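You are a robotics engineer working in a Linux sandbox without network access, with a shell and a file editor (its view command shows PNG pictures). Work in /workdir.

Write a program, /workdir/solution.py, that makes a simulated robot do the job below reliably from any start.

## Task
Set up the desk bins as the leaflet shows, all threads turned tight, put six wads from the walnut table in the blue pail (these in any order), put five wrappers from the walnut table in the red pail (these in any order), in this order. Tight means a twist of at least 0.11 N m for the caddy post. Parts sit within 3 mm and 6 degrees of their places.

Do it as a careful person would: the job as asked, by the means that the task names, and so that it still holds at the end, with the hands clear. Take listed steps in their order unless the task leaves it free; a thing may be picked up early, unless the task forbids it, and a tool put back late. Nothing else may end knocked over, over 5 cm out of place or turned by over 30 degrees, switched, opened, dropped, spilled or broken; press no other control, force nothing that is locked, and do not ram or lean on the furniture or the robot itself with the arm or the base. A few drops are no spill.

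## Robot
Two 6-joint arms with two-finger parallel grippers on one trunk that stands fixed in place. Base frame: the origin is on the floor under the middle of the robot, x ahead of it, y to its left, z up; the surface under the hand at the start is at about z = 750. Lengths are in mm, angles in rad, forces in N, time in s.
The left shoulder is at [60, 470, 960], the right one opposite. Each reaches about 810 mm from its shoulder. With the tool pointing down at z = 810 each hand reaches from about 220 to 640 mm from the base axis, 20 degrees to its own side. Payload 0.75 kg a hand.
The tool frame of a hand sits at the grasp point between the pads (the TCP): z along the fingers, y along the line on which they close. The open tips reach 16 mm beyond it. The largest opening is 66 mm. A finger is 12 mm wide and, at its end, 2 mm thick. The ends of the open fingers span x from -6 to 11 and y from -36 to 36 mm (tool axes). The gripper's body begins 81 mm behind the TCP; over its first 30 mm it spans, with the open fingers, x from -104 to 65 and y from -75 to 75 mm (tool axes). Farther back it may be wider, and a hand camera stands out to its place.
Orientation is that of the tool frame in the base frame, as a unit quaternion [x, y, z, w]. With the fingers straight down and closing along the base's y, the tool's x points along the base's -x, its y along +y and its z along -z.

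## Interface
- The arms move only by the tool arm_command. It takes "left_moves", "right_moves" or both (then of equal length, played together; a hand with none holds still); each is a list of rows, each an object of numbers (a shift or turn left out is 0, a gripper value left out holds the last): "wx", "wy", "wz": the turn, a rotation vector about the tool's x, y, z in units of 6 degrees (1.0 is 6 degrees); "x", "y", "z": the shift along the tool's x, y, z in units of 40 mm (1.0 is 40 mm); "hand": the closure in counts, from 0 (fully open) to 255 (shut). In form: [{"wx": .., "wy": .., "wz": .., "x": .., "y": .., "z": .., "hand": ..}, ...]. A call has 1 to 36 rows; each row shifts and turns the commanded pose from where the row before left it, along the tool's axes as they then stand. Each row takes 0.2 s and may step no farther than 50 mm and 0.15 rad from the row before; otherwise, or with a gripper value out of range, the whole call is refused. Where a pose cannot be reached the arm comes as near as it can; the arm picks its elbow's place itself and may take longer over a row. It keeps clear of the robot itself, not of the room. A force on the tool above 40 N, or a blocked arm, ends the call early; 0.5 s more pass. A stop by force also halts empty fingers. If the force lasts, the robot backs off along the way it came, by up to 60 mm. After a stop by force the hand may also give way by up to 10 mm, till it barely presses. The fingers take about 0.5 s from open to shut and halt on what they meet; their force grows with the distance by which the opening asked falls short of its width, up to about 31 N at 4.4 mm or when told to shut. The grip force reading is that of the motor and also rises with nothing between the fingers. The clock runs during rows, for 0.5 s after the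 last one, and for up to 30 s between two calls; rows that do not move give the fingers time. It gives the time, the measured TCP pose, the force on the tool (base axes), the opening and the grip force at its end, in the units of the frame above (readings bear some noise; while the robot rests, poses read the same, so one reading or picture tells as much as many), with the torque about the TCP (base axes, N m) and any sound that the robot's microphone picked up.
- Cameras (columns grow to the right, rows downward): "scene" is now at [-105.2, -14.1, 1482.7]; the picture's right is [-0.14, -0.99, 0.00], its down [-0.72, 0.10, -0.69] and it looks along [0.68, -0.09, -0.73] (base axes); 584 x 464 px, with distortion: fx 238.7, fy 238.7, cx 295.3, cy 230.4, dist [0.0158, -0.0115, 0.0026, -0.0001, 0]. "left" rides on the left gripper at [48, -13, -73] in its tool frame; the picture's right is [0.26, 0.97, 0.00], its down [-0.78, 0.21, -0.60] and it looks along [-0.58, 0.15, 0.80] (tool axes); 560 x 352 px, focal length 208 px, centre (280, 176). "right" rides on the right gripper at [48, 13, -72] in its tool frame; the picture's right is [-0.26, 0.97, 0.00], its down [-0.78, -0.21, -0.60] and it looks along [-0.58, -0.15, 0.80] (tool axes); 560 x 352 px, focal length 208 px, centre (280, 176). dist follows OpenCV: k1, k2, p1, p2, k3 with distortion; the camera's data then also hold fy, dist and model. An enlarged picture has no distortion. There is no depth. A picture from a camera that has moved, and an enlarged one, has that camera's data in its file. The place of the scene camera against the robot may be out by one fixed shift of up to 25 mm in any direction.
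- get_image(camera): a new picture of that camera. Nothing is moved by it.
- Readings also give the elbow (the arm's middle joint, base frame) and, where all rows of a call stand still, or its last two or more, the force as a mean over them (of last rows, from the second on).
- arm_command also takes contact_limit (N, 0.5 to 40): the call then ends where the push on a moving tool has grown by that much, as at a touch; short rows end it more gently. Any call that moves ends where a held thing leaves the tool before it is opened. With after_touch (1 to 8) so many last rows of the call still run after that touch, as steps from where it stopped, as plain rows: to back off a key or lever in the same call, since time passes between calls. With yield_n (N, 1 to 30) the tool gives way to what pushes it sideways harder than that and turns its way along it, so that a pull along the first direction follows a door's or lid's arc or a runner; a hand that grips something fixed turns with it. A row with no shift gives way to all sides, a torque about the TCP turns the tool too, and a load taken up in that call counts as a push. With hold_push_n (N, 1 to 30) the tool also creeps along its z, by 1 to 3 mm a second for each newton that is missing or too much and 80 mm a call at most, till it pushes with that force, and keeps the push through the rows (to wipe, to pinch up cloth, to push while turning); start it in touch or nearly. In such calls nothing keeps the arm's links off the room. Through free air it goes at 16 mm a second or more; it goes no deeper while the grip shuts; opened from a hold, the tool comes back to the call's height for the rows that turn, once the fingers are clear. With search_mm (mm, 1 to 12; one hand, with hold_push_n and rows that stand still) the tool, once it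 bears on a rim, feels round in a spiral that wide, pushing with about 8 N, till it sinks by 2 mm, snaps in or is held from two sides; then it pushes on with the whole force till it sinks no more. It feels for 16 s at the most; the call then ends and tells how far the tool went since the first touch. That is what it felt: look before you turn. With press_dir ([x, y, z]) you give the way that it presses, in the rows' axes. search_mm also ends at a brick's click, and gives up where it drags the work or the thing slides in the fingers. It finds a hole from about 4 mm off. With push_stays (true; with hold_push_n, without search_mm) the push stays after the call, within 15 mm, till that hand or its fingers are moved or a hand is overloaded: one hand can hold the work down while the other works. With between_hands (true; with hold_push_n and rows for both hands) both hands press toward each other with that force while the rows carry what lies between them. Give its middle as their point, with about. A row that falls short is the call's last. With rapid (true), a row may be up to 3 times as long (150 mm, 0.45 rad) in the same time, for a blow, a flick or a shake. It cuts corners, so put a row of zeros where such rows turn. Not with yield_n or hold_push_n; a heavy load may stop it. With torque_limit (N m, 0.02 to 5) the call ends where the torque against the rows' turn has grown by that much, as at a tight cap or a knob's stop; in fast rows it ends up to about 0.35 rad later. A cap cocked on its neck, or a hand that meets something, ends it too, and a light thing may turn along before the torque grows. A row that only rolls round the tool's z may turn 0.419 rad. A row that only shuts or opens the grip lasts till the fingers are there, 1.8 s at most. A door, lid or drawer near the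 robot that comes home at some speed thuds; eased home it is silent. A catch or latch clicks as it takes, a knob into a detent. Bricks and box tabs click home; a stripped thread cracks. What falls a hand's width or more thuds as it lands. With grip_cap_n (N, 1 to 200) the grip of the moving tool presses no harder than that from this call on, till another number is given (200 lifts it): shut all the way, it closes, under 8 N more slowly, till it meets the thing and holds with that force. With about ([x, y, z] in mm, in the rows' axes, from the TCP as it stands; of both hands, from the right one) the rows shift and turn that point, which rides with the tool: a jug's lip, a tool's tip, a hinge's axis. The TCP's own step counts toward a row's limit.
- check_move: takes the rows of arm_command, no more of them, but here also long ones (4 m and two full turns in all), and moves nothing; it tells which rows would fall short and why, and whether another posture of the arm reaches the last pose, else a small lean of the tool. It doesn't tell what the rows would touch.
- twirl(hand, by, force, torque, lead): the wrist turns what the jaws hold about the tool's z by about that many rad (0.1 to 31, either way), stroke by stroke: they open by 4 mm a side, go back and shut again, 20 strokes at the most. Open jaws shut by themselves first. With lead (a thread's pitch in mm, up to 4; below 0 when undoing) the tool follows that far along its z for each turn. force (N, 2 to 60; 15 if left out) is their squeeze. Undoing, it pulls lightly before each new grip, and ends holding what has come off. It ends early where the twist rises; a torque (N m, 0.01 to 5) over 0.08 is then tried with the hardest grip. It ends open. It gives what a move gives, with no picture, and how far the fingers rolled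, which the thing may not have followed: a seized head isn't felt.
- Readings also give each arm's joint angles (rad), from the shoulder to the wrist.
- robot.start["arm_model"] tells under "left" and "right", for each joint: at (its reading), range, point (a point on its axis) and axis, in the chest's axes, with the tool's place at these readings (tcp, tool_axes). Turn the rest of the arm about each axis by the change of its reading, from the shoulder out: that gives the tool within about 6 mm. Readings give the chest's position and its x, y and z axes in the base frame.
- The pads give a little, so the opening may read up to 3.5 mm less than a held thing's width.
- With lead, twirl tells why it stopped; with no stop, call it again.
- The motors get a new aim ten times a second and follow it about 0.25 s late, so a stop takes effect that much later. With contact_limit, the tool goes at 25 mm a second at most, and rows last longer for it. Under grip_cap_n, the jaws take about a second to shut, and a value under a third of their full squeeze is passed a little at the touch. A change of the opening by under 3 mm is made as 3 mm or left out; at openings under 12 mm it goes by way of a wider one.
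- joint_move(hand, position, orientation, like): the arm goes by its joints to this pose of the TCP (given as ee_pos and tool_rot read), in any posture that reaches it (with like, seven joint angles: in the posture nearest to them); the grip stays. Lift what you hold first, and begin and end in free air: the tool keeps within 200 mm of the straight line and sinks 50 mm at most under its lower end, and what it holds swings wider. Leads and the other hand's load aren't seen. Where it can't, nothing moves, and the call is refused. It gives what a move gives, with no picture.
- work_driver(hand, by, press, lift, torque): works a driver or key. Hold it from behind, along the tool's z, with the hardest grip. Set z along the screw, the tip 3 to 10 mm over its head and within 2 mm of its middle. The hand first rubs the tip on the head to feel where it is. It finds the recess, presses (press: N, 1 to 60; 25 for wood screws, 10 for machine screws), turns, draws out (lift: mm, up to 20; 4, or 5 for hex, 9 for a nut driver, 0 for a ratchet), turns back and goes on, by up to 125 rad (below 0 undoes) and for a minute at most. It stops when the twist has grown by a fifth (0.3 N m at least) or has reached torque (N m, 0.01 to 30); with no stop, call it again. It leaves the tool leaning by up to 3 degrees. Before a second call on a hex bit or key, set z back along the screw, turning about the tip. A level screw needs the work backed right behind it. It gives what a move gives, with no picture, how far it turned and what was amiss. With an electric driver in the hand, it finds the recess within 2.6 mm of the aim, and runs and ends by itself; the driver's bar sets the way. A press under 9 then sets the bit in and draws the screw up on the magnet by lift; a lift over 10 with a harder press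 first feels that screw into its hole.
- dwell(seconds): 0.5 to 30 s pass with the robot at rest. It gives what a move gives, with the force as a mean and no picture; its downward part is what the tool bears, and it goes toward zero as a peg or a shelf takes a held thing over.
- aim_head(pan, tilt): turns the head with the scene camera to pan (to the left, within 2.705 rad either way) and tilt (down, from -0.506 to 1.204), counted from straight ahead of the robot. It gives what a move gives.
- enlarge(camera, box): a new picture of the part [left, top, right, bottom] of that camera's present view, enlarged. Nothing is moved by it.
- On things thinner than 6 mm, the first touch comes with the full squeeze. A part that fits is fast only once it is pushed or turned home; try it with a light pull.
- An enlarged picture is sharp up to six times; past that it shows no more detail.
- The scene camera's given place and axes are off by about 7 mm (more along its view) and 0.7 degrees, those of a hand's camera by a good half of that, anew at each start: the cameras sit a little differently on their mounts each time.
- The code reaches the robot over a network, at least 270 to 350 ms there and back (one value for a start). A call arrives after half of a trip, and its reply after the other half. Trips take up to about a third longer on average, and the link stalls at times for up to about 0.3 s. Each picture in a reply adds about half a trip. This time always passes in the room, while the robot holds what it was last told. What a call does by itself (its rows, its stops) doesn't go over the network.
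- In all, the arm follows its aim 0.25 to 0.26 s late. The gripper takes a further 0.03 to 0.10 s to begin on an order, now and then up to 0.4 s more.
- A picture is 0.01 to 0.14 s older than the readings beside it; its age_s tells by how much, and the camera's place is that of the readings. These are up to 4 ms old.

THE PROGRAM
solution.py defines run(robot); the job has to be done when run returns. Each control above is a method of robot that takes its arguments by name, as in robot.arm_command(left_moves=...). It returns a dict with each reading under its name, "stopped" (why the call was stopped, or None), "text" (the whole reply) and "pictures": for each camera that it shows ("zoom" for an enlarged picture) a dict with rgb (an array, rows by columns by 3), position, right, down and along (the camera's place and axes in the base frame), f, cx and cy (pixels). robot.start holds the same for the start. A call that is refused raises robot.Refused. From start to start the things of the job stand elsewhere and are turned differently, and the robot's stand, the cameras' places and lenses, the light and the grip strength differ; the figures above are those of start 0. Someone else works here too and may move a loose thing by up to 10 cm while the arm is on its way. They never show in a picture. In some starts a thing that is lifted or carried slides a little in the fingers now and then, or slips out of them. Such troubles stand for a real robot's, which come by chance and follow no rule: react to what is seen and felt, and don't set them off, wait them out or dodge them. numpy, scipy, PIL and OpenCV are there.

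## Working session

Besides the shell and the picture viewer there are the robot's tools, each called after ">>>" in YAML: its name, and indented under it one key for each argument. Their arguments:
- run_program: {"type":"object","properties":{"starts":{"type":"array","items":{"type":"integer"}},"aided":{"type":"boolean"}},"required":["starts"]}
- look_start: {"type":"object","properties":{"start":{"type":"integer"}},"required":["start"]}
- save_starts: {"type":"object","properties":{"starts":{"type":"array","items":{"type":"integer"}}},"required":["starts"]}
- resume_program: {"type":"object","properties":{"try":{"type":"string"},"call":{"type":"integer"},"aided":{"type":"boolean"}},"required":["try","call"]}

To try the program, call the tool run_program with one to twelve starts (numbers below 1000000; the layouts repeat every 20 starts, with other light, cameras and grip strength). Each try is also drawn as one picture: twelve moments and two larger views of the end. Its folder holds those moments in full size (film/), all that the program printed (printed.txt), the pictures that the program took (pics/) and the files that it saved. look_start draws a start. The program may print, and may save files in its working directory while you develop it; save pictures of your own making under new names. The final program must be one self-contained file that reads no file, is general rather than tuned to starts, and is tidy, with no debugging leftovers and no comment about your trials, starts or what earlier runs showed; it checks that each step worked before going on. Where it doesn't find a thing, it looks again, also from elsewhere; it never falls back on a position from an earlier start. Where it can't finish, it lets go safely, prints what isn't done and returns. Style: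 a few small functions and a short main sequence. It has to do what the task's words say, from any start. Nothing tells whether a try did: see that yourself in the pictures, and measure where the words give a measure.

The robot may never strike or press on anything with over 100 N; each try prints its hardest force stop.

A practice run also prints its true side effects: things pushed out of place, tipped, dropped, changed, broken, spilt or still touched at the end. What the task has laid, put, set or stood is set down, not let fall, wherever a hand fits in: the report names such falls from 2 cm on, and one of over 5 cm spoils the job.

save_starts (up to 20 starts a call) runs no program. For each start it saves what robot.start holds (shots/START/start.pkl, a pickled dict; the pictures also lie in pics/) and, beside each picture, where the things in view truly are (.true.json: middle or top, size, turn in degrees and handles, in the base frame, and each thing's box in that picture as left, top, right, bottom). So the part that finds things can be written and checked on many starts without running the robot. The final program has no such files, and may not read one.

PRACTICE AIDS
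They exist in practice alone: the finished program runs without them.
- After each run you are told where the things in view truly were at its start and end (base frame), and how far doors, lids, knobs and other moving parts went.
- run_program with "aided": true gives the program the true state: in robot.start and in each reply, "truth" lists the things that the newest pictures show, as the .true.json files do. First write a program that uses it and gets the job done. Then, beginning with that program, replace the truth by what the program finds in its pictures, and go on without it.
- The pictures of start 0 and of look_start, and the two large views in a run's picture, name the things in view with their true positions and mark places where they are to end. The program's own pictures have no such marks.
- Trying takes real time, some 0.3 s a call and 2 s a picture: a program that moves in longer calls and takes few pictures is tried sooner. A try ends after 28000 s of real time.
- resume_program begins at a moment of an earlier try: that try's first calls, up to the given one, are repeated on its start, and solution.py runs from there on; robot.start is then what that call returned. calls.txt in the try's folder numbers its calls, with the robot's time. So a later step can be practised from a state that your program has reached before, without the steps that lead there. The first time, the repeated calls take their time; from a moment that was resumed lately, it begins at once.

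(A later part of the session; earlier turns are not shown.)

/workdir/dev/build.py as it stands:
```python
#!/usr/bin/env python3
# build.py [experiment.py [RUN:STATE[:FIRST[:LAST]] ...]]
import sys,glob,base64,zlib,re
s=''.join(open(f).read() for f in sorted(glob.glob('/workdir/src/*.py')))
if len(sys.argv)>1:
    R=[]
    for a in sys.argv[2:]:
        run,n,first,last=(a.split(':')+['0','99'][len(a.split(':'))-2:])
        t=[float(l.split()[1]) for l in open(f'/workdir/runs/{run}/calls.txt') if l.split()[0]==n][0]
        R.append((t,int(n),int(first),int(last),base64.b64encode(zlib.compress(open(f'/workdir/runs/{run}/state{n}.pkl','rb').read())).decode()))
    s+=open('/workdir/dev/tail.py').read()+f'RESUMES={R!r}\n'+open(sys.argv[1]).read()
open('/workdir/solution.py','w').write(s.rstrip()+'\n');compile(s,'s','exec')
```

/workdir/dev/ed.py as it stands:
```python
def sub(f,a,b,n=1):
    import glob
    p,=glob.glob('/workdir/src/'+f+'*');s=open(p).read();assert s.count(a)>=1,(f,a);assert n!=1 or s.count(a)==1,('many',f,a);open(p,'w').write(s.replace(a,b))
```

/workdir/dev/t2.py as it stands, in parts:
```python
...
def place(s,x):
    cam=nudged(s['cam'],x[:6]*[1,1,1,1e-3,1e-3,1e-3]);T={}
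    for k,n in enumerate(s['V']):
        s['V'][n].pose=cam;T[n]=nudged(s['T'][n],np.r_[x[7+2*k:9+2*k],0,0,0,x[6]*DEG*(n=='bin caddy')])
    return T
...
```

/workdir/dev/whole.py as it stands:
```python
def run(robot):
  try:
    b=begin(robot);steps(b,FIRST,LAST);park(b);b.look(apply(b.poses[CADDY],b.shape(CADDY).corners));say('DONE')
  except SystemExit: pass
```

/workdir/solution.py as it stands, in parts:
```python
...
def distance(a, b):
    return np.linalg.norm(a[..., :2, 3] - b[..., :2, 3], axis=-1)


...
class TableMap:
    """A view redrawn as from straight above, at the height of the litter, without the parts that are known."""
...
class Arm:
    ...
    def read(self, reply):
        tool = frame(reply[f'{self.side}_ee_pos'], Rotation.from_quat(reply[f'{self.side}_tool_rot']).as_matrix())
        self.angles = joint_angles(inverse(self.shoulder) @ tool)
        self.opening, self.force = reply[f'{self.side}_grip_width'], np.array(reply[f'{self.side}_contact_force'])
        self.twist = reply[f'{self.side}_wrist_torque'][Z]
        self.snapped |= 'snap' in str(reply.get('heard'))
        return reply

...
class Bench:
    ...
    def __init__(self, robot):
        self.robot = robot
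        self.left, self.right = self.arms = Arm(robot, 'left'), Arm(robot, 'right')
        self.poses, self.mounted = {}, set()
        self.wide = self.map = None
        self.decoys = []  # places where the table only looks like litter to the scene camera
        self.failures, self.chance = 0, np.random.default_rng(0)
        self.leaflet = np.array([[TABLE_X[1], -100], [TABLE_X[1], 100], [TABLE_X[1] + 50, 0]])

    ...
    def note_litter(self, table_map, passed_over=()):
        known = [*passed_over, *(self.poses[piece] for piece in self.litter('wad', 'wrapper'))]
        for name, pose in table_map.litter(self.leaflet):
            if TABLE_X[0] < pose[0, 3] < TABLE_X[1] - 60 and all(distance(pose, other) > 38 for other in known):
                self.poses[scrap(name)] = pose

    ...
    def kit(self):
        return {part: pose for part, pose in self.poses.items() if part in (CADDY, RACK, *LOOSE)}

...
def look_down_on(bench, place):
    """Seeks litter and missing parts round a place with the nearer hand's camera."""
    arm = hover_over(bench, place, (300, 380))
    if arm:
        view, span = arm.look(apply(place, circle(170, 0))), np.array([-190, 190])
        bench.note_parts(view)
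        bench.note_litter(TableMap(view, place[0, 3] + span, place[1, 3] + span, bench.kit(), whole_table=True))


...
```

```bash
cd /workdir; W=390 python3 dev/pic.py 095_start196:777,781,791,795 4; cp /tmp/m.png /tmp/m1.png; python3 dev/tables.py 099; grep -h "stopped" runs/099_start222/trace.txt | grep "40 N" | cut -c1-200; grep -n -B12 "passed its limit at 40" runs/099_start222/trace.txt | cut -c1-150 | head -30
```

```text
[917]    arm_c r n=1 {'grip_cap_n': 20} p=[ 329.3 -644.   771.4] F=[-0.4 -0.1  9.5] w=34.7 T=-0.03 t=1567.9 stopped in row 1 (right hand): the force on the tool passed its limit at 40 N (the readings 
1307-[909]    arm_c r n=4  p=[ 315.5 -639.5  834.2] F=[ 0.4 -0.2  2.1] w=65.9 T=0.02 t=1553.2
1308-[909] > examine right wrapper
1309-[910] = examine right wrapper -> True 0.1s
1310-[911]    arm_c r n=4  p=[ 322.7 -646.7  797.6] F=[-2.8  1.3  0.6] w=65.9 T=0.0 t=1555.5
1311-[911]   settle [-0.6 -0.7  1.3 -0.1  0.   0.2] -> [-0.6 -0.7  1.3 -0.1  0.   0.2] 0
1312-[911]   trim [-0.26, -0.11] obs [0.74, -0.22]
1313-[912]    arm_c r n=5 {'contact_limit': 10} p=[ 325.4 -646.8  768.8] F=[ 0.9 -0.7  1.7] w=65.9 T=0.02 t=1557.8
1314-[913]    arm_c r n=1  p=[ 324.9 -646.7  767.1] F=[-0.1  0.9  2.2] w=65.9 T=-0.01 t=1558.9
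1315-[914]    arm_c r n=1  p=[ 324.9 -646.8  766.8] F=[-1.5  0.4  8.8] w=65.9 T=0.04 t=1560.0
1316-[915]    arm_c r n=1 {'grip_cap_n': 12} p=[ 325.8 -641.   766.4] F=[-2.2  4.9 19.4] w=39.2 T=-0.01 t=1565.7
1317-[915]   weigh [-0.26, -0.11] -> [-0.27, -0.26]
1318-[916]    arm_c r n=1  p=[ 325.9 -641.2  766.7] F=[-0.8  1.2  2.6] w=38.7 T=-0.06 t=1566.8
1319:[917]    arm_c r n=1 {'grip_cap_n': 20} p=[ 329.3 -644.   771.4] F=[-0.4 -0.1  9.5] w=34.7 T=-0.03 t=1567.9 stopped in row 1 (right hand): the fo
```

View /tmp/m.png

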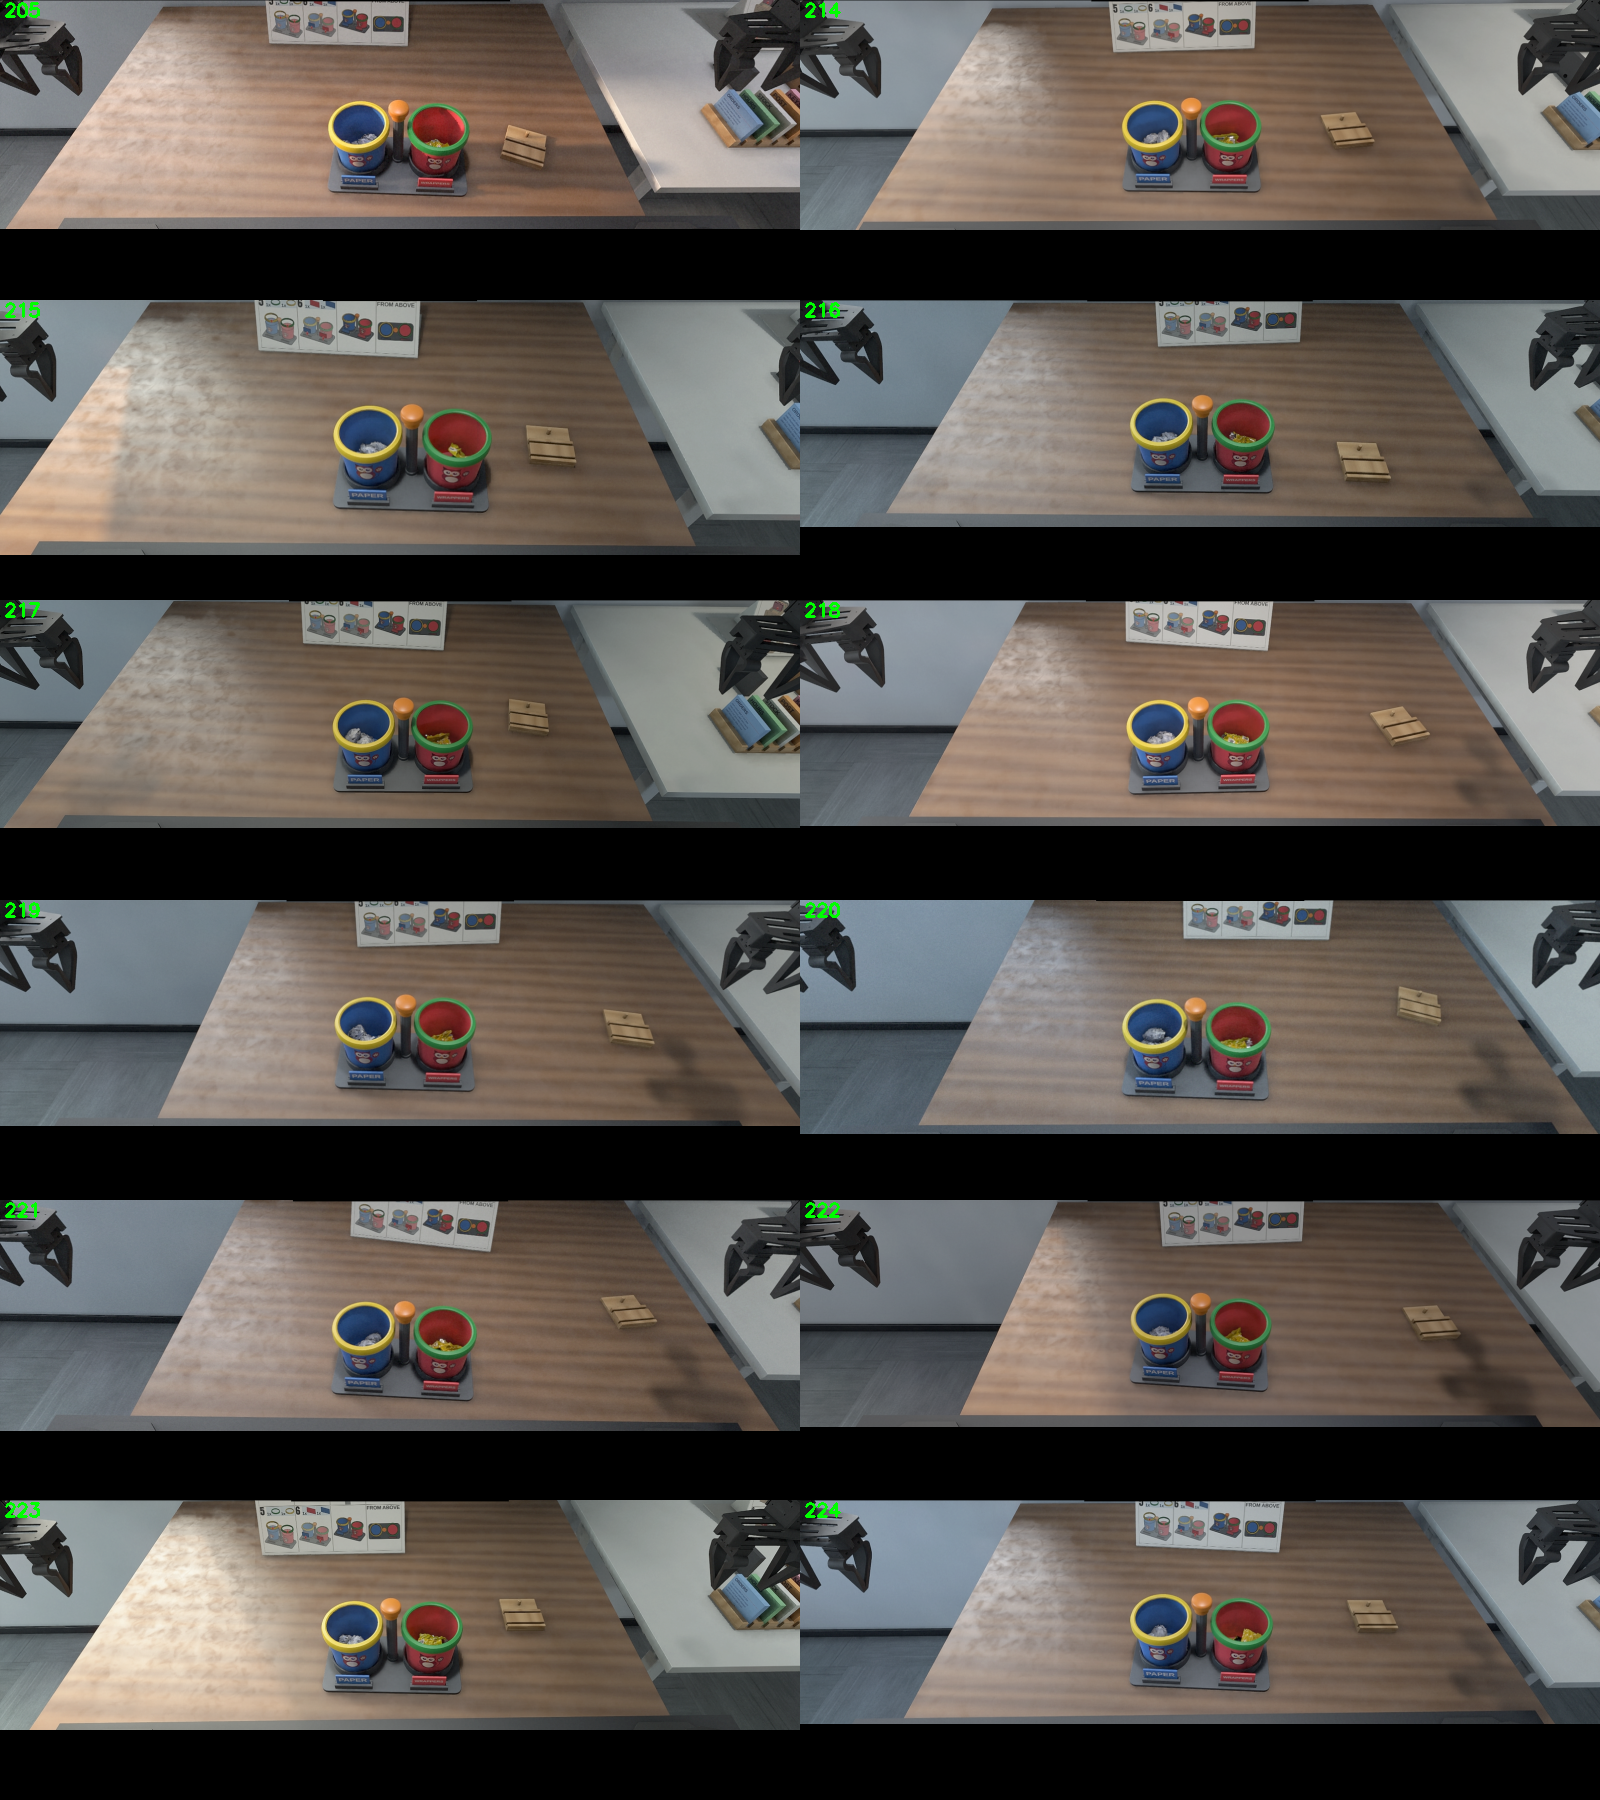

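View /tmp/m1.png

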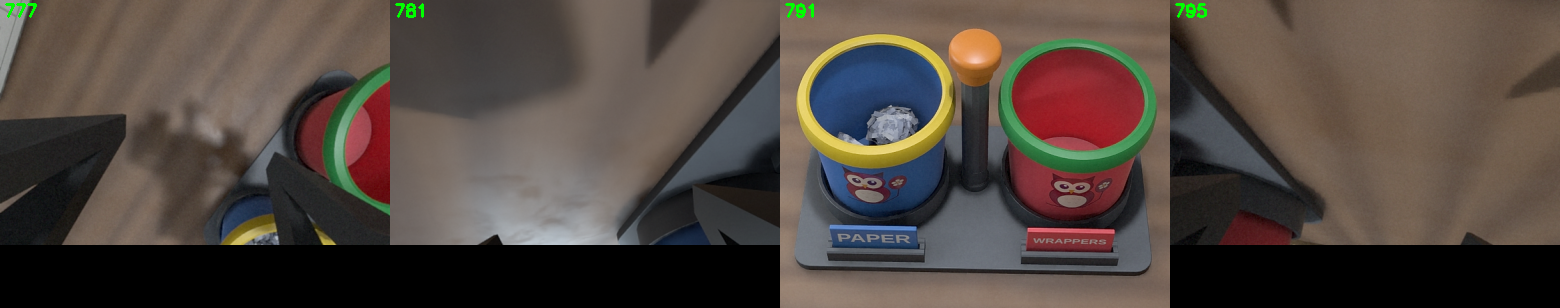

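```bash
cd /workdir && cat > /tmp/e4.py <<'E'
exec(open('dev/ed.py').read())
sub('60','''        bench.note_litter(TableMap(view, place[0, 3] + span, place[1, 3] + span, bench.kit(), whole_table=True))
''','''        refuted = [decoy for decoy in bench.decoys if (distance(np.array(bench.decoys), decoy) < 38).sum() > 2]
        bench.note_litter(TableMap(view, place[0, 3] + span, place[1, 3] + span, bench.kit(), whole_table=True), refuted)
''')
sub('50',"# places where the table only looks like litter to the scene camera","# places where the table only looks like litter from afar")
E
python3 /tmp/e4.py && grep -n -A3 "^def distance" src/10*.py && python3 dev/build.py dev/whole.py && python3 -m py_compile solution.py
```

```text
82:def distance(a, b):
83-    return np.linalg.norm(a[..., :2, 3] - b[..., :2, 3], axis=-1)
84-
85-
```

>>> run_program:
  starts: [225,226,227,228,229,230,231,232,233,234,235,236]

```text
start 225: the program ran to its end; ended at 1941 s after 1070 calls; force stops 0; side effects: none; picture: runs/100_start225/film.png
truly, at the start (base frame, mm): bin caddy middle [514.0, 153.0, 765.0], turned -85.0 degrees; blue pail middle [628.0, 412.0, 810.0], turned -114.0 degrees; blue sign middle [377.0, -298.0, 779.0], turned -112.0 degrees; red pail middle [602.0, -98.0, 810.0], turned -178.0 degrees; red sign middle [345.0, -285.0, 779.0], turned -112.0 degrees; caddy post middle [410.0, -311.0, 834.0], turned 68.0 degrees; carrying knob middle [511.0, 457.0, 767.0], turned -2.0 degrees; yellow pail ring middle [669.0, 640.0, 758.0], turned 74.0 degrees; green pail ring middle [730.0, -356.0, 758.0], turned 54.0 degrees; wad middle [424.0, 503.0, 761.0], turned 179.0 degrees; wad middle [683.0, 131.0, 763.0], turned -179.0 degrees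; wad middle [301.0, -116.0, 763.0], turned -57.0 degrees; wad middle [409.0, -102.0, 762.0], turned -87.0 degrees; wad middle [374.0, 84.0, 763.0], turned -53.0 degrees; wad middle [280.0, 174.0, 762.0], turned 161.0 degrees; wrapper middle [727.0, -219.0, 760.0], turned 16.0 degrees
truly, at the end (base frame, mm): bin caddy middle [345.0, -1.0, 765.0], turned -91.0 degrees; blue pail middle [360.0, 79.0, 818.0], turned -89.0 degrees; blue sign middle [285.0, 79.0, 779.0], turned -91.0 degrees; red pail middle [358.0, -82.0, 818.0], turned -89.0 degrees; red sign middle [283.0, -79.0, 779.0], turned -91.0 degrees; caddy post middle [359.0, -1.0, 842.0], turned -133.0 degrees; carrying knob middle [359.0, -1.0, 923.0], turned -93.0 degrees; yellow pail ring middle [360.0, 79.0, 874.0], turned -52.0 degrees; green pail ring middle [358.0, -82.0, 874.0], turned 141.0 degrees; wad middle [367.0, 77.0, 774.0], turned -158.0 degrees; blue pail top [360.0, 79.0, 762.0], turned -89.0 degrees; wad middle [373.0, 47.0, 778.0], turned 18.0 degrees; wad middle [366.0, 112.0, 777.0], turned -17.0 degrees; wad middle [335.0, 88.0, 779.0], turned -113.0 degrees; wad middle [367.0, 83.0, 795.0], turned 119.0 degrees; wad middle [343.0, 110.0, 803.0], turned -163.0 degrees
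[143] trouble fetch_caddy 1 : the fingers missed the wad
[545] trouble mount yellow ring . : the yellow ring does not go into its place
[623] trouble mount green ring . : the fingers missed the green ring
[884] trouble bin_strays wad blue pail : the wad is no longer where it was
[1070] DONE

start 226: the program ran to its end; ended at 1433 s after 848 calls; force stops 1, the hardest at 40 N; side effects: none; picture: runs/100_start226/film.png
truly, at the start (base frame, mm): bin caddy middle [537.0, -57.0, 765.0], turned -89.0 degrees; blue pail middle [599.0, 182.0, 810.0], turned -94.0 degrees; blue sign middle [424.0, -507.0, 779.0], turned -109.0 degrees; red pail middle [665.0, -346.0, 810.0], turned -93.0 degrees; red sign middle [391.0, -495.0, 779.0], turned -109.0 degrees; caddy post middle [458.0, -518.0, 834.0], turned 71.0 degrees; carrying knob middle [568.0, 295.0, 767.0], turned 88.0 degrees; yellow pail ring middle [615.0, 453.0, 758.0], turned 149.0 degrees; green pail ring middle [673.0, -549.0, 758.0], turned -168.0 degrees; wad middle [673.0, -130.0, 762.0], turned 105.0 degrees; wad middle [409.0, -277.0, 762.0], turned -145.0 degrees; wad middle [305.0, -287.0, 763.0], turned 164.0 degrees; wad middle [346.0, 339.0, 763.0], turned -81.0 degrees; wad middle [272.0, 10.0, 761.0], turned 76.0 degrees; wad middle [320.0, -168.0, 763.0], turned 167.0 degrees; wrapper middle [361.0, 130.0, 760.0], turned -18.0 degrees
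truly, at the end (base frame, mm): bin caddy middle [344.0, -11.0, 765.0], turned -92.0 degrees; blue pail middle [360.0, 70.0, 818.0], turned -89.0 degrees; blue sign middle [285.0, 70.0, 779.0], turned -92.0 degrees; red pail middle [354.0, -92.0, 818.0], turned -92.0 degrees; red sign middle [281.0, -89.0, 779.0], turned -92.0 degrees; caddy post middle [358.0, -12.0, 842.0], turned -69.0 degrees; carrying knob middle [358.0, -12.0, 923.0], turned 85.0 degrees; yellow pail ring middle [360.0, 70.0, 874.0], turned 54.0 degrees; green pail ring middle [354.0, -92.0, 874.0], turned -72.0 degrees; wad middle [360.0, 74.0, 773.0], turned -25.0 degrees; blue pail top [360.0, 70.0, 762.0], turned -89.0 degrees; wad middle [328.0, 70.0, 779.0], turned -74.0 degrees; wad middle [363.0, 40.0, 777.0], turned -155.0 degrees; wad middle [387.0, 90.0, 779.0], turned -43.0 degrees; wad middle [365.0, 71.0, 796.0], turned -35.0 degrees; wad middle [351.0, 104.0, 783.0], turned 30.0 degrees
[113] trouble fetch_caddy 1 : the wrapper has slipped out of the fingers
[138] trouble fetch_caddy 1 : the wrapper has slipped out of the fingers
[414] trouble mount yellow ring . : the fingers met something on their way to the yellow ring
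[759] trouble bin_piece wrapper red pail : the wrapper has slipped out of the fingers
[848] DONE

start 227: the program ran to its end; ended at 1611 s after 939 calls; force stops 0; side effects: none; picture: runs/100_start227/film.png
truly, at the start (base frame, mm): bin caddy middle [610.0, -118.0, 765.0], turned -90.0 degrees; blue pail middle [613.0, 124.0, 810.0], turned -83.0 degrees; blue sign middle [416.0, -510.0, 779.0], turned -65.0 degrees; red pail middle [559.0, -351.0, 810.0], turned 179.0 degrees; red sign middle [384.0, -525.0, 779.0], turned -65.0 degrees; caddy post middle [448.0, -496.0, 834.0], turned 115.0 degrees; carrying knob middle [292.0, -17.0, 767.0], turned 162.0 degrees; yellow pail ring middle [744.0, 297.0, 758.0], turned 163.0 degrees; green pail ring middle [685.0, -541.0, 758.0], turned 146.0 degrees; wad middle [371.0, 25.0, 763.0], turned 140.0 degrees; wad middle [422.0, 138.0, 763.0], turned -146.0 degrees; wad middle [310.0, -293.0, 763.0], turned 75.0 degrees; wad middle [392.0, 293.0, 762.0], turned -84.0 degrees; wad middle [489.0, 64.0, 761.0], turned -12.0 degrees; wad middle [439.0, -302.0, 762.0], turned -151.0 degrees; wrapper middle [459.0, -159.0, 760.0], turned -77.0 degrees
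truly, at the end (base frame, mm): bin caddy middle [345.0, 4.0, 765.0], turned -91.0 degrees; blue pail middle [361.0, 83.0, 818.0], turned -88.0 degrees; blue sign middle [286.0, 86.0, 779.0], turned -91.0 degrees; red pail middle [356.0, -75.0, 818.0], turned -92.0 degrees; red sign middle [282.0, -73.0, 779.0], turned -92.0 degrees; caddy post middle [359.0, 4.0, 842.0], turned -68.0 degrees; carrying knob middle [359.0, 4.0, 923.0], turned 114.0 degrees; yellow pail ring middle [361.0, 83.0, 874.0], turned 163.0 degrees; green pail ring middle [356.0, -75.0, 874.0], turned -125.0 degrees; wad middle [367.0, 52.0, 775.0], turned 171.0 degrees; blue pail top [361.0, 83.0, 762.0], turned -88.0 degrees; wad middle [383.0, 104.0, 778.0], turned 110.0 degrees; wad middle [351.0, 98.0, 773.0], turned -44.0 degrees; wad middle [376.0, 99.0, 808.0], turned -109.0 degrees; wad middle [363.0, 78.0, 792.0], turned 165.0 degrees; wrapper middle [337.0, -90.0, 781.0], turned -55.0 degrees
[939] DONE

start 228: the program ran to its end; ended at 1565 s after 890 calls; force stops 0; side effects: none; picture: runs/100_start228/film.png
truly, at the start (base frame, mm): bin caddy middle [543.0, 66.0, 765.0], turned -92.0 degrees; blue pail middle [627.0, 370.0, 810.0], turned -75.0 degrees; blue sign middle [508.0, -359.0, 779.0], turned -100.0 degrees; red pail middle [672.0, -171.0, 810.0], turned -88.0 degrees; red sign middle [473.0, -353.0, 779.0], turned -100.0 degrees; caddy post middle [542.0, -365.0, 834.0], turned 80.0 degrees; carrying knob middle [519.0, 256.0, 767.0], turned 97.0 degrees; yellow pail ring middle [689.0, 575.0, 758.0], turned -68.0 degrees; green pail ring middle [709.0, -332.0, 758.0], turned -171.0 degrees; wad middle [349.0, -28.0, 763.0],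 turned -51.0 degrees; wad middle [314.0, -171.0, 762.0], turned 49.0 degrees; wad middle [385.0, 81.0, 762.0], turned -55.0 degrees; wad middle [440.0, 399.0, 761.0], turned -155.0 degrees; wad middle [677.0, 164.0, 763.0], turned -98.0 degrees; wad middle [451.0, -194.0, 763.0], turned -12.0 degrees; wrapper middle [415.0, 254.0, 760.0], turned -86.0 degrees
truly, at the end (base frame, mm): bin caddy middle [341.0, -2.0, 765.0], turned -93.0 degrees; blue pail middle [359.0, 76.0, 818.0], turned -93.0 degrees; blue sign middle [285.0, 80.0, 779.0], turned -93.0 degrees; red pail middle [351.0, -84.0, 818.0], turned -95.0 degrees; red sign middle [277.0, -79.0, 779.0], turned -93.0 degrees; caddy post middle [355.0, -3.0, 842.0], turned -158.0 degrees; carrying knob middle [355.0, -3.0, 923.0], turned 34.0 degrees; yellow pail ring middle [359.0, 76.0, 874.0], turned -163.0 degrees; green pail ring middle [351.0, -84.0, 874.0], turned -179.0 degrees; wad middle [373.0, 60.0, 774.0], turned 152.0 degrees; blue pail top [359.0, 76.0, 762.0], turned -93.0 degrees; wad middle [380.0, 97.0, 775.0], turned -53.0 degrees; wad middle [344.0, 96.0, 775.0], turned 72.0 degrees; wad middle [338.0, 102.0, 799.0], turned 14.0 degrees; wad middle [364.0, 76.0, 793.0], turned -169.0 degrees; wad middle [327.0, 65.0, 781.0], turned -86.0 degrees
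[713] trouble bin_piece wad blue pail : the fingers missed the wad
[853] trouble bin_piece wrapper red pail : the wrapper has slipped out of the fingers
[890] DONE

start 229: the program ran to its end; ended at 1543 s after 881 calls; force stops 0; side effects: none; picture: runs/100_start229/film.png
truly, at the start (base frame, mm): bin caddy middle [536.0, -60.0, 765.0], turned -90.0 degrees; blue pail middle [635.0, 189.0, 810.0], turned -104.0 degrees; blue sign middle [433.0, -468.0, 779.0], turned -95.0 degrees; red pail middle [517.0, -298.0, 810.0], turned -180.0 degrees; red sign middle [398.0, -465.0, 779.0], turned -95.0 degrees; caddy post middle [468.0, -471.0, 834.0], turned 85.0 degrees; carrying knob middle [425.0, 330.0, 767.0], turned -28.0 degrees; yellow pail ring middle [674.0, 392.0, 758.0], turned 171.0 degrees; green pail ring middle [719.0, -498.0, 758.0], turned -17.0 degrees; wad middle [419.0, -94.0, 763.0], turned -126.0 degrees; wad middle [299.0, 84.0, 761.0], turned 179.0 degrees; wad middle [252.0, -340.0, 763.0], turned 121.0 degrees; wad middle [481.0, -569.0, 762.0], turned -80.0 degrees; wad middle [316.0, -4.0, 762.0], turned -74.0 degrees; wad middle [412.0, 20.0, 763.0], turned -158.0 degrees; wrapper middle [384.0, -199.0, 760.0], turned 1.0 degrees
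truly, at the end (base frame, mm): bin caddy middle [343.0, 1.0, 765.0], turned -91.0 degrees; blue pail middle [360.0, 80.0, 818.0], turned -88.0 degrees; blue sign middle [284.0, 82.0, 779.0], turned -91.0 degrees; red pail middle [355.0, -79.0, 818.0], turned -90.0 degrees; red sign middle [282.0, -77.0, 779.0], turned -91.0 degrees; caddy post middle [357.0, 1.0, 842.0], turned -70.0 degrees; carrying knob middle [357.0, 1.0, 923.0], turned -88.0 degrees; yellow pail ring middle [360.0, 80.0, 874.0], turned 107.0 degrees; green pail ring middle [355.0, -79.0, 874.0], turned 76.0 degrees; wad middle [356.0, 80.0, 773.0], turned -164.0 degrees; blue pail top [360.0, 80.0, 762.0], turned -88.0 degrees; wad middle [370.0, 112.0, 777.0], turned -20.0 degrees; wad middle [329.0, 92.0, 783.0], turned 85.0 degrees; wad middle [393.0, 81.0, 776.0], turned -96.0 degrees; wad middle [365.0, 84.0, 795.0], turned -146.0 degrees; wrapper middle [338.0, -94.0, 779.0], turned -53.0 degrees
[881] DONE

start 230: the program ran to its end; ended at 1784 s after 1028 calls; force stops 0; side effects: none; picture: runs/100_start230/film.png
truly, at the start (base frame, mm): bin caddy middle [569.0, -34.0, 765.0], turned -84.0 degrees; blue pail middle [620.0, 235.0, 810.0], turned 38.0 degrees; blue sign middle [350.0, -390.0, 779.0], turned -75.0 degrees; red pail middle [602.0, -286.0, 810.0], turned -87.0 degrees; red sign middle [316.0, -399.0, 779.0], turned -75.0 degrees; caddy post middle [384.0, -381.0, 834.0], turned 105.0 degrees; carrying knob middle [294.0, 415.0, 767.0], turned -42.0 degrees; yellow pail ring middle [690.0, 446.0, 758.0], turned 16.0 degrees; green pail ring middle [593.0, -465.0, 758.0], turned -36.0 degrees; wad middle [484.0, 176.0, 762.0], turned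 36.0 degrees; wad middle [354.0, -129.0, 763.0], turned 28.0 degrees; wad middle [440.0, -117.0, 763.0], turned -72.0 degrees; wad middle [374.0, 73.0, 763.0], turned 152.0 degrees; wad middle [293.0, 68.0, 762.0], turned -62.0 degrees; wad middle [327.0, 335.0, 761.0], turned 158.0 degrees; wrapper middle [469.0, -275.0, 760.0], turned 2.0 degrees
truly, at the end (base frame, mm): bin caddy middle [342.0, 2.0, 765.0], turned -93.0 degrees; blue pail middle [362.0, 82.0, 818.0], turned -93.0 degrees; blue sign middle [285.0, 84.0, 779.0], turned -93.0 degrees; red pail middle [354.0, -77.0, 818.0], turned -92.0 degrees; red sign middle [277.0, -74.0, 779.0], turned -94.0 degrees; caddy post middle [356.0, 1.0, 842.0], turned 147.0 degrees; carrying knob middle [356.0, 1.0, 923.0], turned -165.0 degrees; yellow pail ring middle [362.0, 82.0, 874.0], turned -77.0 degrees; green pail ring middle [354.0, -77.0, 874.0], turned 50.0 degrees; wad middle [360.0, 85.0, 796.0], turned 24.0 degrees; blue pail top [362.0, 82.0, 762.0], turned -93.0 degrees; wad middle [367.0, 115.0, 778.0], turned 166.0 degrees; wad middle [372.0, 50.0, 777.0], turned -163.0 degrees; wad middle [335.0, 106.0, 795.0], turned -141.0 degrees; wad middle [331.0, 69.0, 779.0], turned -83.0 degrees; wad middle [360.0, 81.0, 773.0], turned 154.0 degrees
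[388] trouble mount blue pail . : the blue pail is no longer where it was
[869] trouble bin_strays wad blue pail : the wad is no longer where it was
[1028] DONE

start 231: the program ran to its end; ended at 1679 s after 941 calls; force stops 1, the hardest at 40 N; side effects: none; picture: runs/100_start231/film.png
truly, at the start (base frame, mm): bin caddy middle [597.0, -102.0, 765.0], turned -102.0 degrees; blue pail middle [662.0, 147.0, 810.0], turned -92.0 degrees; blue sign middle [492.0, -552.0, 779.0], turned -91.0 degrees; red pail middle [748.0, -345.0, 810.0], turned 3.0 degrees; red sign middle [457.0, -551.0, 779.0], turned -91.0 degrees; caddy post middle [527.0, -553.0, 834.0], turned 89.0 degrees; carrying knob middle [491.0, 274.0, 767.0], turned 58.0 degrees; yellow pail ring middle [736.0, 311.0, 758.0], turned 7.0 degrees; green pail ring middle [720.0, -522.0, 758.0], turned 152.0 degrees; wad middle [487.0, -441.0, 763.0], turned -136.0 degrees; wad middle [458.0, -199.0, 762.0], turned -91.0 degrees; wad middle [481.0, 124.0, 761.0], turned -79.0 degrees; wad middle [278.0, -391.0, 763.0], turned -36.0 degrees; wad middle [423.0, -305.0, 762.0], turned -68.0 degrees; wad middle [324.0, 41.0, 763.0], turned 61.0 degrees; wrapper middle [385.0, -423.0, 760.0], turned 162.0 degrees
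truly, at the end (base frame, mm): bin caddy middle [347.0, 7.0, 765.0], turned -94.0 degrees; blue pail middle [366.0, 86.0, 818.0], turned -92.0 degrees; blue sign middle [292.0, 91.0, 779.0], turned -94.0 degrees; red pail middle [354.0, -74.0, 818.0], turned -94.0 degrees; red sign middle [280.0, -68.0, 779.0], turned -94.0 degrees; caddy post middle [361.0, 6.0, 842.0], turned 10.0 degrees; carrying knob middle [361.0, 6.0, 923.0], turned 24.0 degrees; yellow pail ring middle [366.0, 86.0, 874.0], turned 2.0 degrees; green pail ring middle [354.0, -74.0, 874.0], turned -122.0 degrees; wad middle [399.0, 79.0, 777.0], turned 96.0 degrees; blue pail top [366.0, 86.0, 762.0], turned -92.0 degrees; wad middle [362.0, 90.0, 773.0], turned 137.0 degrees; wad middle [371.0, 58.0, 780.0], turned 111.0 degrees; wad middle [387.0, 114.0, 781.0], turned 147.0 degrees; wad middle [356.0, 96.0, 796.0], turned 43.0 degrees; wad middle [395.0, 92.0, 809.0], turned 72.0 degrees
[124] trouble fetch_caddy 1 : the fingers missed the wad
[941] DONE

start 232: the program ran to its end; ended at 1446 s after 840 calls; force stops 0; side effects: none; picture: runs/100_start232/film.png
truly, at the start (base frame, mm): bin caddy middle [548.0, 138.0, 765.0], turned -86.0 degrees; blue pail middle [610.0, 420.0, 810.0], turned -93.0 degrees; blue sign middle [444.0, -240.0, 779.0], turned -83.0 degrees; red pail middle [618.0, -115.0, 810.0], turned -78.0 degrees; red sign middle [409.0, -244.0, 779.0], turned -83.0 degrees; caddy post middle [479.0, -236.0, 834.0], turned 97.0 degrees; carrying knob middle [285.0, 470.0, 767.0], turned -160.0 degrees; yellow pail ring middle [765.0, 590.0, 758.0], turned 92.0 degrees; green pail ring middle [593.0, -308.0, 758.0], turned -9.0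 degrees; wad middle [401.0, 279.0, 761.0], turned -126.0 degrees; wad middle [300.0, -237.0, 762.0], turned -152.0 degrees; wad middle [414.0, -1.0, 763.0], turned -40.0 degrees; wad middle [396.0, 196.0, 763.0], turned -177.0 degrees; wad middle [669.0, 130.0, 763.0], turned -102.0 degrees; wad middle [335.0, 253.0, 762.0], turned 96.0 degrees; wrapper middle [339.0, -165.0, 760.0], turned -6.0 degrees
truly, at the end (base frame, mm): bin caddy middle [348.0, 0.0, 765.0], turned -90.0 degrees; blue pail middle [363.0, 80.0, 818.0], turned -88.0 degrees; blue sign middle [287.0, 78.0, 779.0], turned -90.0 degrees; red pail middle [361.0, -80.0, 818.0], turned -90.0 degrees; red sign middle [288.0, -80.0, 779.0], turned -90.0 degrees; caddy post middle [362.0, 0.0, 842.0], turned -73.0 degrees; carrying knob middle [362.0, 0.0, 923.0], turned 21.0 degrees; yellow pail ring middle [363.0, 80.0, 874.0], turned -37.0 degrees; green pail ring middle [361.0, -80.0, 874.0], turned 50.0 degrees; wad middle [354.0, 112.0, 778.0], turned -175.0 degrees; blue pail top [363.0, 80.0, 762.0], turned -88.0 degrees; wad middle [347.0, 58.0, 775.0], turned -79.0 degrees; wad middle [373.0, 73.0, 777.0], turned 135.0 degrees; wad middle [391.0, 99.0, 779.0], turned -86.0 degrees; wad middle [334.0, 91.0, 789.0], turned -118.0 degrees; wad middle [375.0, 86.0, 802.0], turned 117.0 degrees
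[840] DONE

start 233: the program ran to its end; ended at 1475 s after 836 calls; force stops 0; side effects: none; picture: runs/100_start233/film.png
truly, at the start (base frame, mm): bin caddy middle [532.0, -54.0, 765.0], turned -92.0 degrees; blue pail middle [544.0, 191.0, 810.0], turned -90.0 degrees; blue sign middle [408.0, -463.0, 779.0], turned -107.0 degrees; red pail middle [613.0, -331.0, 810.0], turned -99.0 degrees; red sign middle [374.0, -453.0, 779.0], turned -107.0 degrees; caddy post middle [441.0, -473.0, 834.0], turned 73.0 degrees; carrying knob middle [434.0, 273.0, 767.0], turned -155.0 degrees; yellow pail ring middle [622.0, 403.0, 758.0], turned 112.0 degrees; green pail ring middle [682.0, -524.0, 758.0], turned 27.0 degrees; wad middle [319.0, 50.0, 762.0], turned -96.0 degrees; blue pail top [544.0, 191.0, 754.0], turned -90.0 degrees; wad middle [669.0, 135.0, 762.0], turned -44.0 degrees; wad middle [673.0, -120.0, 763.0], turned -150.0 degrees; wad middle [301.0, 278.0, 761.0], turned 54.0 degrees; wad middle [403.0, -160.0, 763.0], turned -16.0 degrees; wad middle [390.0, 16.0, 763.0], turned -7.0 degrees
truly, at the end (base frame, mm): bin caddy middle [335.0, 2.0, 765.0], turned -90.0 degrees; blue pail middle [347.0, 81.0, 818.0], turned -91.0 degrees; blue sign middle [274.0, 81.0, 779.0], turned -89.0 degrees; red pail middle [348.0, -77.0, 818.0], turned -91.0 degrees; red sign middle [275.0, -78.0, 779.0], turned -90.0 degrees; caddy post middle [349.0, 2.0, 842.0], turned 153.0 degrees; carrying knob middle [349.0, 2.0, 923.0], turned 145.0 degrees; yellow pail ring middle [347.0, 81.0, 874.0], turned 50.0 degrees; green pail ring middle [348.0, -77.0, 874.0], turned 115.0 degrees; wad middle [350.0, 81.0, 774.0], turned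 155.0 degrees; blue pail top [347.0, 81.0, 762.0], turned -91.0 degrees; wad middle [348.0, 113.0, 779.0], turned 176.0 degrees; wad middle [329.0, 54.0, 779.0], turned 158.0 degrees; wad middle [381.0, 89.0, 778.0], turned 117.0 degrees; wad middle [314.0, 91.0, 780.0], turned -104.0 degrees; wad middle [364.0, 106.0, 801.0], turned 96.0 degrees
[766] trouble bin_piece wrapper red pail : the wrapper has slipped out of the fingers
[836] DONE

start 234: the program ran to its end; ended at 1730 s after 1009 calls; force stops 0; side effects: none; picture: runs/100_start234/film.png
truly, at the start (base frame, mm): bin caddy middle [573.0, 38.0, 765.0], turned -92.0 degrees; blue pail middle [645.0, 327.0, 810.0], turned 91.0 degrees; blue sign middle [438.0, -366.0, 779.0], turned -84.0 degrees; red pail middle [560.0, -215.0, 810.0], turned -4.0 degrees; red sign middle [403.0, -370.0, 779.0], turned -84.0 degrees; caddy post middle [473.0, -362.0, 834.0], turned 96.0 degrees; carrying knob middle [351.0, 572.0, 767.0], turned 28.0 degrees; yellow pail ring middle [600.0, 507.0, 758.0], turned 136.0 degrees; green pail ring middle [776.0, -394.0, 758.0], turned -101.0 degrees; wad middle [300.0, 153.0, 763.0], turned -23.0 degrees; wad middle [591.0, -398.0, 763.0], turned 127.0 degrees; wad middle [424.0, -92.0, 763.0], turned -6.0 degrees; wad middle [416.0, -221.0, 762.0], turned 161.0 degrees; wad middle [418.0, 202.0, 762.0], turned 58.0 degrees; wad middle [403.0, 474.0, 761.0], turned -167.0 degrees; wrapper middle [353.0, 360.0, 760.0], turned -68.0 degrees
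truly, at the end (base frame, mm): bin caddy middle [347.0, -1.0, 765.0], turned -91.0 degrees; blue pail middle [363.0, 78.0, 818.0], turned -91.0 degrees; blue sign middle [288.0, 81.0, 779.0], turned -91.0 degrees; red pail middle [360.0, -81.0, 818.0], turned -93.0 degrees; red sign middle [284.0, -78.0, 779.0], turned -91.0 degrees; caddy post middle [361.0, -1.0, 842.0], turned -11.0 degrees; carrying knob middle [361.0, -1.0, 923.0], turned -4.0 degrees; yellow pail ring middle [363.0, 78.0, 874.0], turned 45.0 degrees; green pail ring middle [360.0, -81.0, 874.0], turned -13.0 degrees; wad middle [362.0, 77.0, 775.0], turned -70.0 degrees; blue pail top [363.0, 78.0, 762.0], turned -91.0 degrees; wad middle [387.0, 92.0, 781.0], turned 154.0 degrees; wad middle [388.0, 53.0, 782.0], turned 80.0 degrees; wad middle [359.0, 112.0, 776.0], turned -176.0 degrees; wad middle [330.0, 87.0, 780.0], turned -104.0 degrees; wad middle [354.0, 81.0, 799.0], turned -127.0 degrees
[1009] DONE

start 235: the program ran to its end; ended at 1558 s after 907 calls; force stops 0; side effects: none; picture: runs/100_start235/film.png
truly, at the start (base frame, mm): bin caddy middle [541.0, 157.0, 765.0], turned -91.0 degrees; blue pail middle [634.0, 401.0, 810.0], turned 177.0 degrees; blue sign middle [433.0, -292.0, 779.0], turned -95.0 degrees; red pail middle [647.0, -118.0, 810.0], turned -102.0 degrees; red sign middle [399.0, -288.0, 779.0], turned -95.0 degrees; caddy post middle [468.0, -295.0, 834.0], turned 85.0 degrees; carrying knob middle [421.0, 554.0, 767.0], turned -155.0 degrees; yellow pail ring middle [680.0, 618.0, 758.0], turned 145.0 degrees; green pail ring middle [614.0, -314.0, 758.0], turned -69.0 degrees; wad middle [349.0, 364.0, 763.0], turned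 144.0 degrees; wad middle [485.0, 469.0, 761.0], turned 6.0 degrees; wad middle [405.0, 88.0, 763.0], turned -40.0 degrees; wad middle [280.0, -22.0, 762.0], turned 23.0 degrees; wad middle [423.0, 252.0, 763.0], turned 94.0 degrees; wad middle [672.0, 170.0, 762.0], turned -73.0 degrees; wrapper middle [512.0, -44.0, 760.0], turned 173.0 degrees
truly, at the end (base frame, mm): bin caddy middle [344.0, -12.0, 765.0], turned -91.0 degrees; blue pail middle [357.0, 67.0, 818.0], turned -88.0 degrees; blue sign middle [284.0, 68.0, 779.0], turned -91.0 degrees; red pail middle [357.0, -92.0, 818.0], turned -89.0 degrees; red sign middle [281.0, -90.0, 779.0], turned -91.0 degrees; caddy post middle [358.0, -13.0, 842.0], turned -67.0 degrees; carrying knob middle [358.0, -13.0, 923.0], turned -156.0 degrees; yellow pail ring middle [357.0, 67.0, 874.0], turned 23.0 degrees; green pail ring middle [357.0, -92.0, 874.0], turned -10.0 degrees; blue pail top [357.0, 67.0, 762.0], turned -88.0 degrees; wad middle [382.0, 45.0, 776.0], turned -126.0 degrees; wad middle [382.0, 89.0, 779.0], turned -86.0 degrees; wad middle [350.0, 57.0, 775.0], turned 92.0 degrees; wad middle [365.0, 65.0, 795.0], turned 10.0 degrees; wad middle [323.0, 62.0, 782.0], turned -99.0 degrees; wrapper middle [343.0, -92.0, 772.0], turned 139.0 degrees
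[907] DONE

start 236: the program ran to its end; ended at 1562 s after 897 calls; force stops 0; side effects: none; picture: runs/100_start236/film.png
truly, at the start (base frame, mm): bin caddy middle [578.0, -4.0, 765.0], turned -92.0 degrees; blue pail middle [613.0, 228.0, 810.0], turned -84.0 degrees; blue sign middle [339.0, -352.0, 779.0], turned -93.0 degrees; red pail middle [612.0, -289.0, 810.0], turned -5.0 degrees; red sign middle [304.0, -350.0, 779.0], turned -93.0 degrees; caddy post middle [374.0, -353.0, 834.0], turned 87.0 degrees; carrying knob middle [460.0, 440.0, 767.0], turned 117.0 degrees; yellow pail ring middle [780.0, 423.0, 758.0], turned -106.0 degrees; green pail ring middle [595.0, -478.0, 758.0], turned -75.0 degrees; wad middle [332.0, 330.0, 761.0], turned 63.0 degrees; wad middle [346.0, -442.0, 763.0], turned 155.0 degrees; wad middle [396.0, 112.0, 763.0], turned -31.0 degrees; wad middle [337.0, -55.0, 762.0], turned -136.0 degrees; wad middle [318.0, 238.0, 762.0], turned -4.0 degrees; wad middle [330.0, 24.0, 763.0], turned -64.0 degrees; wrapper middle [360.0, -214.0, 759.0], turned 109.0 degrees
truly, at the end (base frame, mm): bin caddy middle [341.0, -2.0, 765.0], turned -92.0 degrees; blue pail middle [357.0, 77.0, 818.0], turned -90.0 degrees; blue sign middle [282.0, 81.0, 779.0], turned -92.0 degrees; red pail middle [351.0, -85.0, 818.0], turned -92.0 degrees; red sign middle [277.0, -79.0, 779.0], turned -92.0 degrees; caddy post middle [355.0, -3.0, 842.0], turned -66.0 degrees; carrying knob middle [355.0, -3.0, 923.0], turned 85.0 degrees; yellow pail ring middle [357.0, 77.0, 874.0], turned -107.0 degrees; green pail ring middle [351.0, -85.0, 874.0], turned 17.0 degrees; wad middle [353.0, 78.0, 777.0],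 turned 57.0 degrees; blue pail top [357.0, 77.0, 762.0], turned -90.0 degrees; wad middle [385.0, 72.0, 774.0], turned 86.0 degrees; wad middle [346.0, 93.0, 800.0], turned -9.0 degrees; wad middle [328.0, 92.0, 773.0], turned 60.0 degrees; wad middle [362.0, 111.0, 780.0], turned -7.0 degrees; wad middle [361.0, 48.0, 784.0], turned -118.0 degrees
[165] trouble fetch_caddy 1 : the fingers met something on their way to the caddy
[897] DONE
```

```bash
cd /workdir && python3 dev/tables.py 100; ls dev src; wc -l src/*; cat dev/build.py
```

```text
dev:
an1.py
an2.py
an3.py
an4.py
base.py
build.py
cal_005_start13.pkl
cal_005_start9.pkl
cams009.pkl
e1.py
e2.py
e3.py
e4.py
e5.py
e6.py
ed.py
ends.py
fitcaddy.py
fitfinger.py
hist.py
kin.py
layouts.pkl
lib.py
lit.pkl
m1.py
m2.py
mklay.py
mklit.py
mksight.py
mock.py
mont.py
off.py
ov.py
owl.py
pdata.py
pic.py
post.py
ring.py
ring2.py
rs.sh
sight005.pkl
sight023.pkl
slips.py
t1.py
t10.py
t11.py
t12.py
t13.py
t14.py
t15.py
t2.py
t3.py
t4.py
t5.py
t6.py
t7.py
t8.py
t9.py
tables.py
tail.py
tlit.py
tr.sh
vt.py
wd.py
whole.py
wr.py
x1.py
x2.py
x3.py
x4.py
x5.py
x6.py
x7.py
xlit.py

src:
10_geometry.py
20_shapes.py
30_vision.py
40_arm.py
50_bench.py
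60_routes.py
70_handling.py
72_raking.py
75_caddy.py
80_steps.py
85_litter.py
90_main.py
    99 src/10_geometry.py
   134 src/20_shapes.py
   327 src/30_vision.py
   278 src/40_arm.py
   152 src/50_bench.py
   222 src/60_routes.py
   362 src/70_handling.py
    66 src/72_raking.py
    94 src/75_caddy.py
   312 src/80_steps.py
   119 src/85_litter.py
    79 src/90_main.py
  2244 total
#!/usr/bin/env python3
# build.py [experiment.py [RUN:STATE[:FIRST[:LAST]] ...]]
import sys,glob,base64,zlib,re
s=''.join(open(f).read() for f in sorted(glob.glob('/workdir/src/*.py')))
if len(sys.argv)>1:
    R=[]
    for a in sys.argv[2:]:
        run,n,first,last=(a.split(':')+['0','99'][len(a.split(':'))-2:])
        t=[float(l.split()[1]) for l in open(f'/workdir/runs/{run}/calls.txt') if l.split()[0]==n][0]
        R.append((t,int(n),int(first),int(last),base64.b64encode(zlib.compress(open(f'/workdir/runs/{run}/state{n}.pkl','rb').read())).decode()))
    s+=open('/workdir/dev/tail.py').read()+f'RESUMES={R!r}\n'+open(sys.argv[1]).read()
open('/workdir/solution.py','w').write(s.rstrip()+'\n');compile(s,'s','exec')
```

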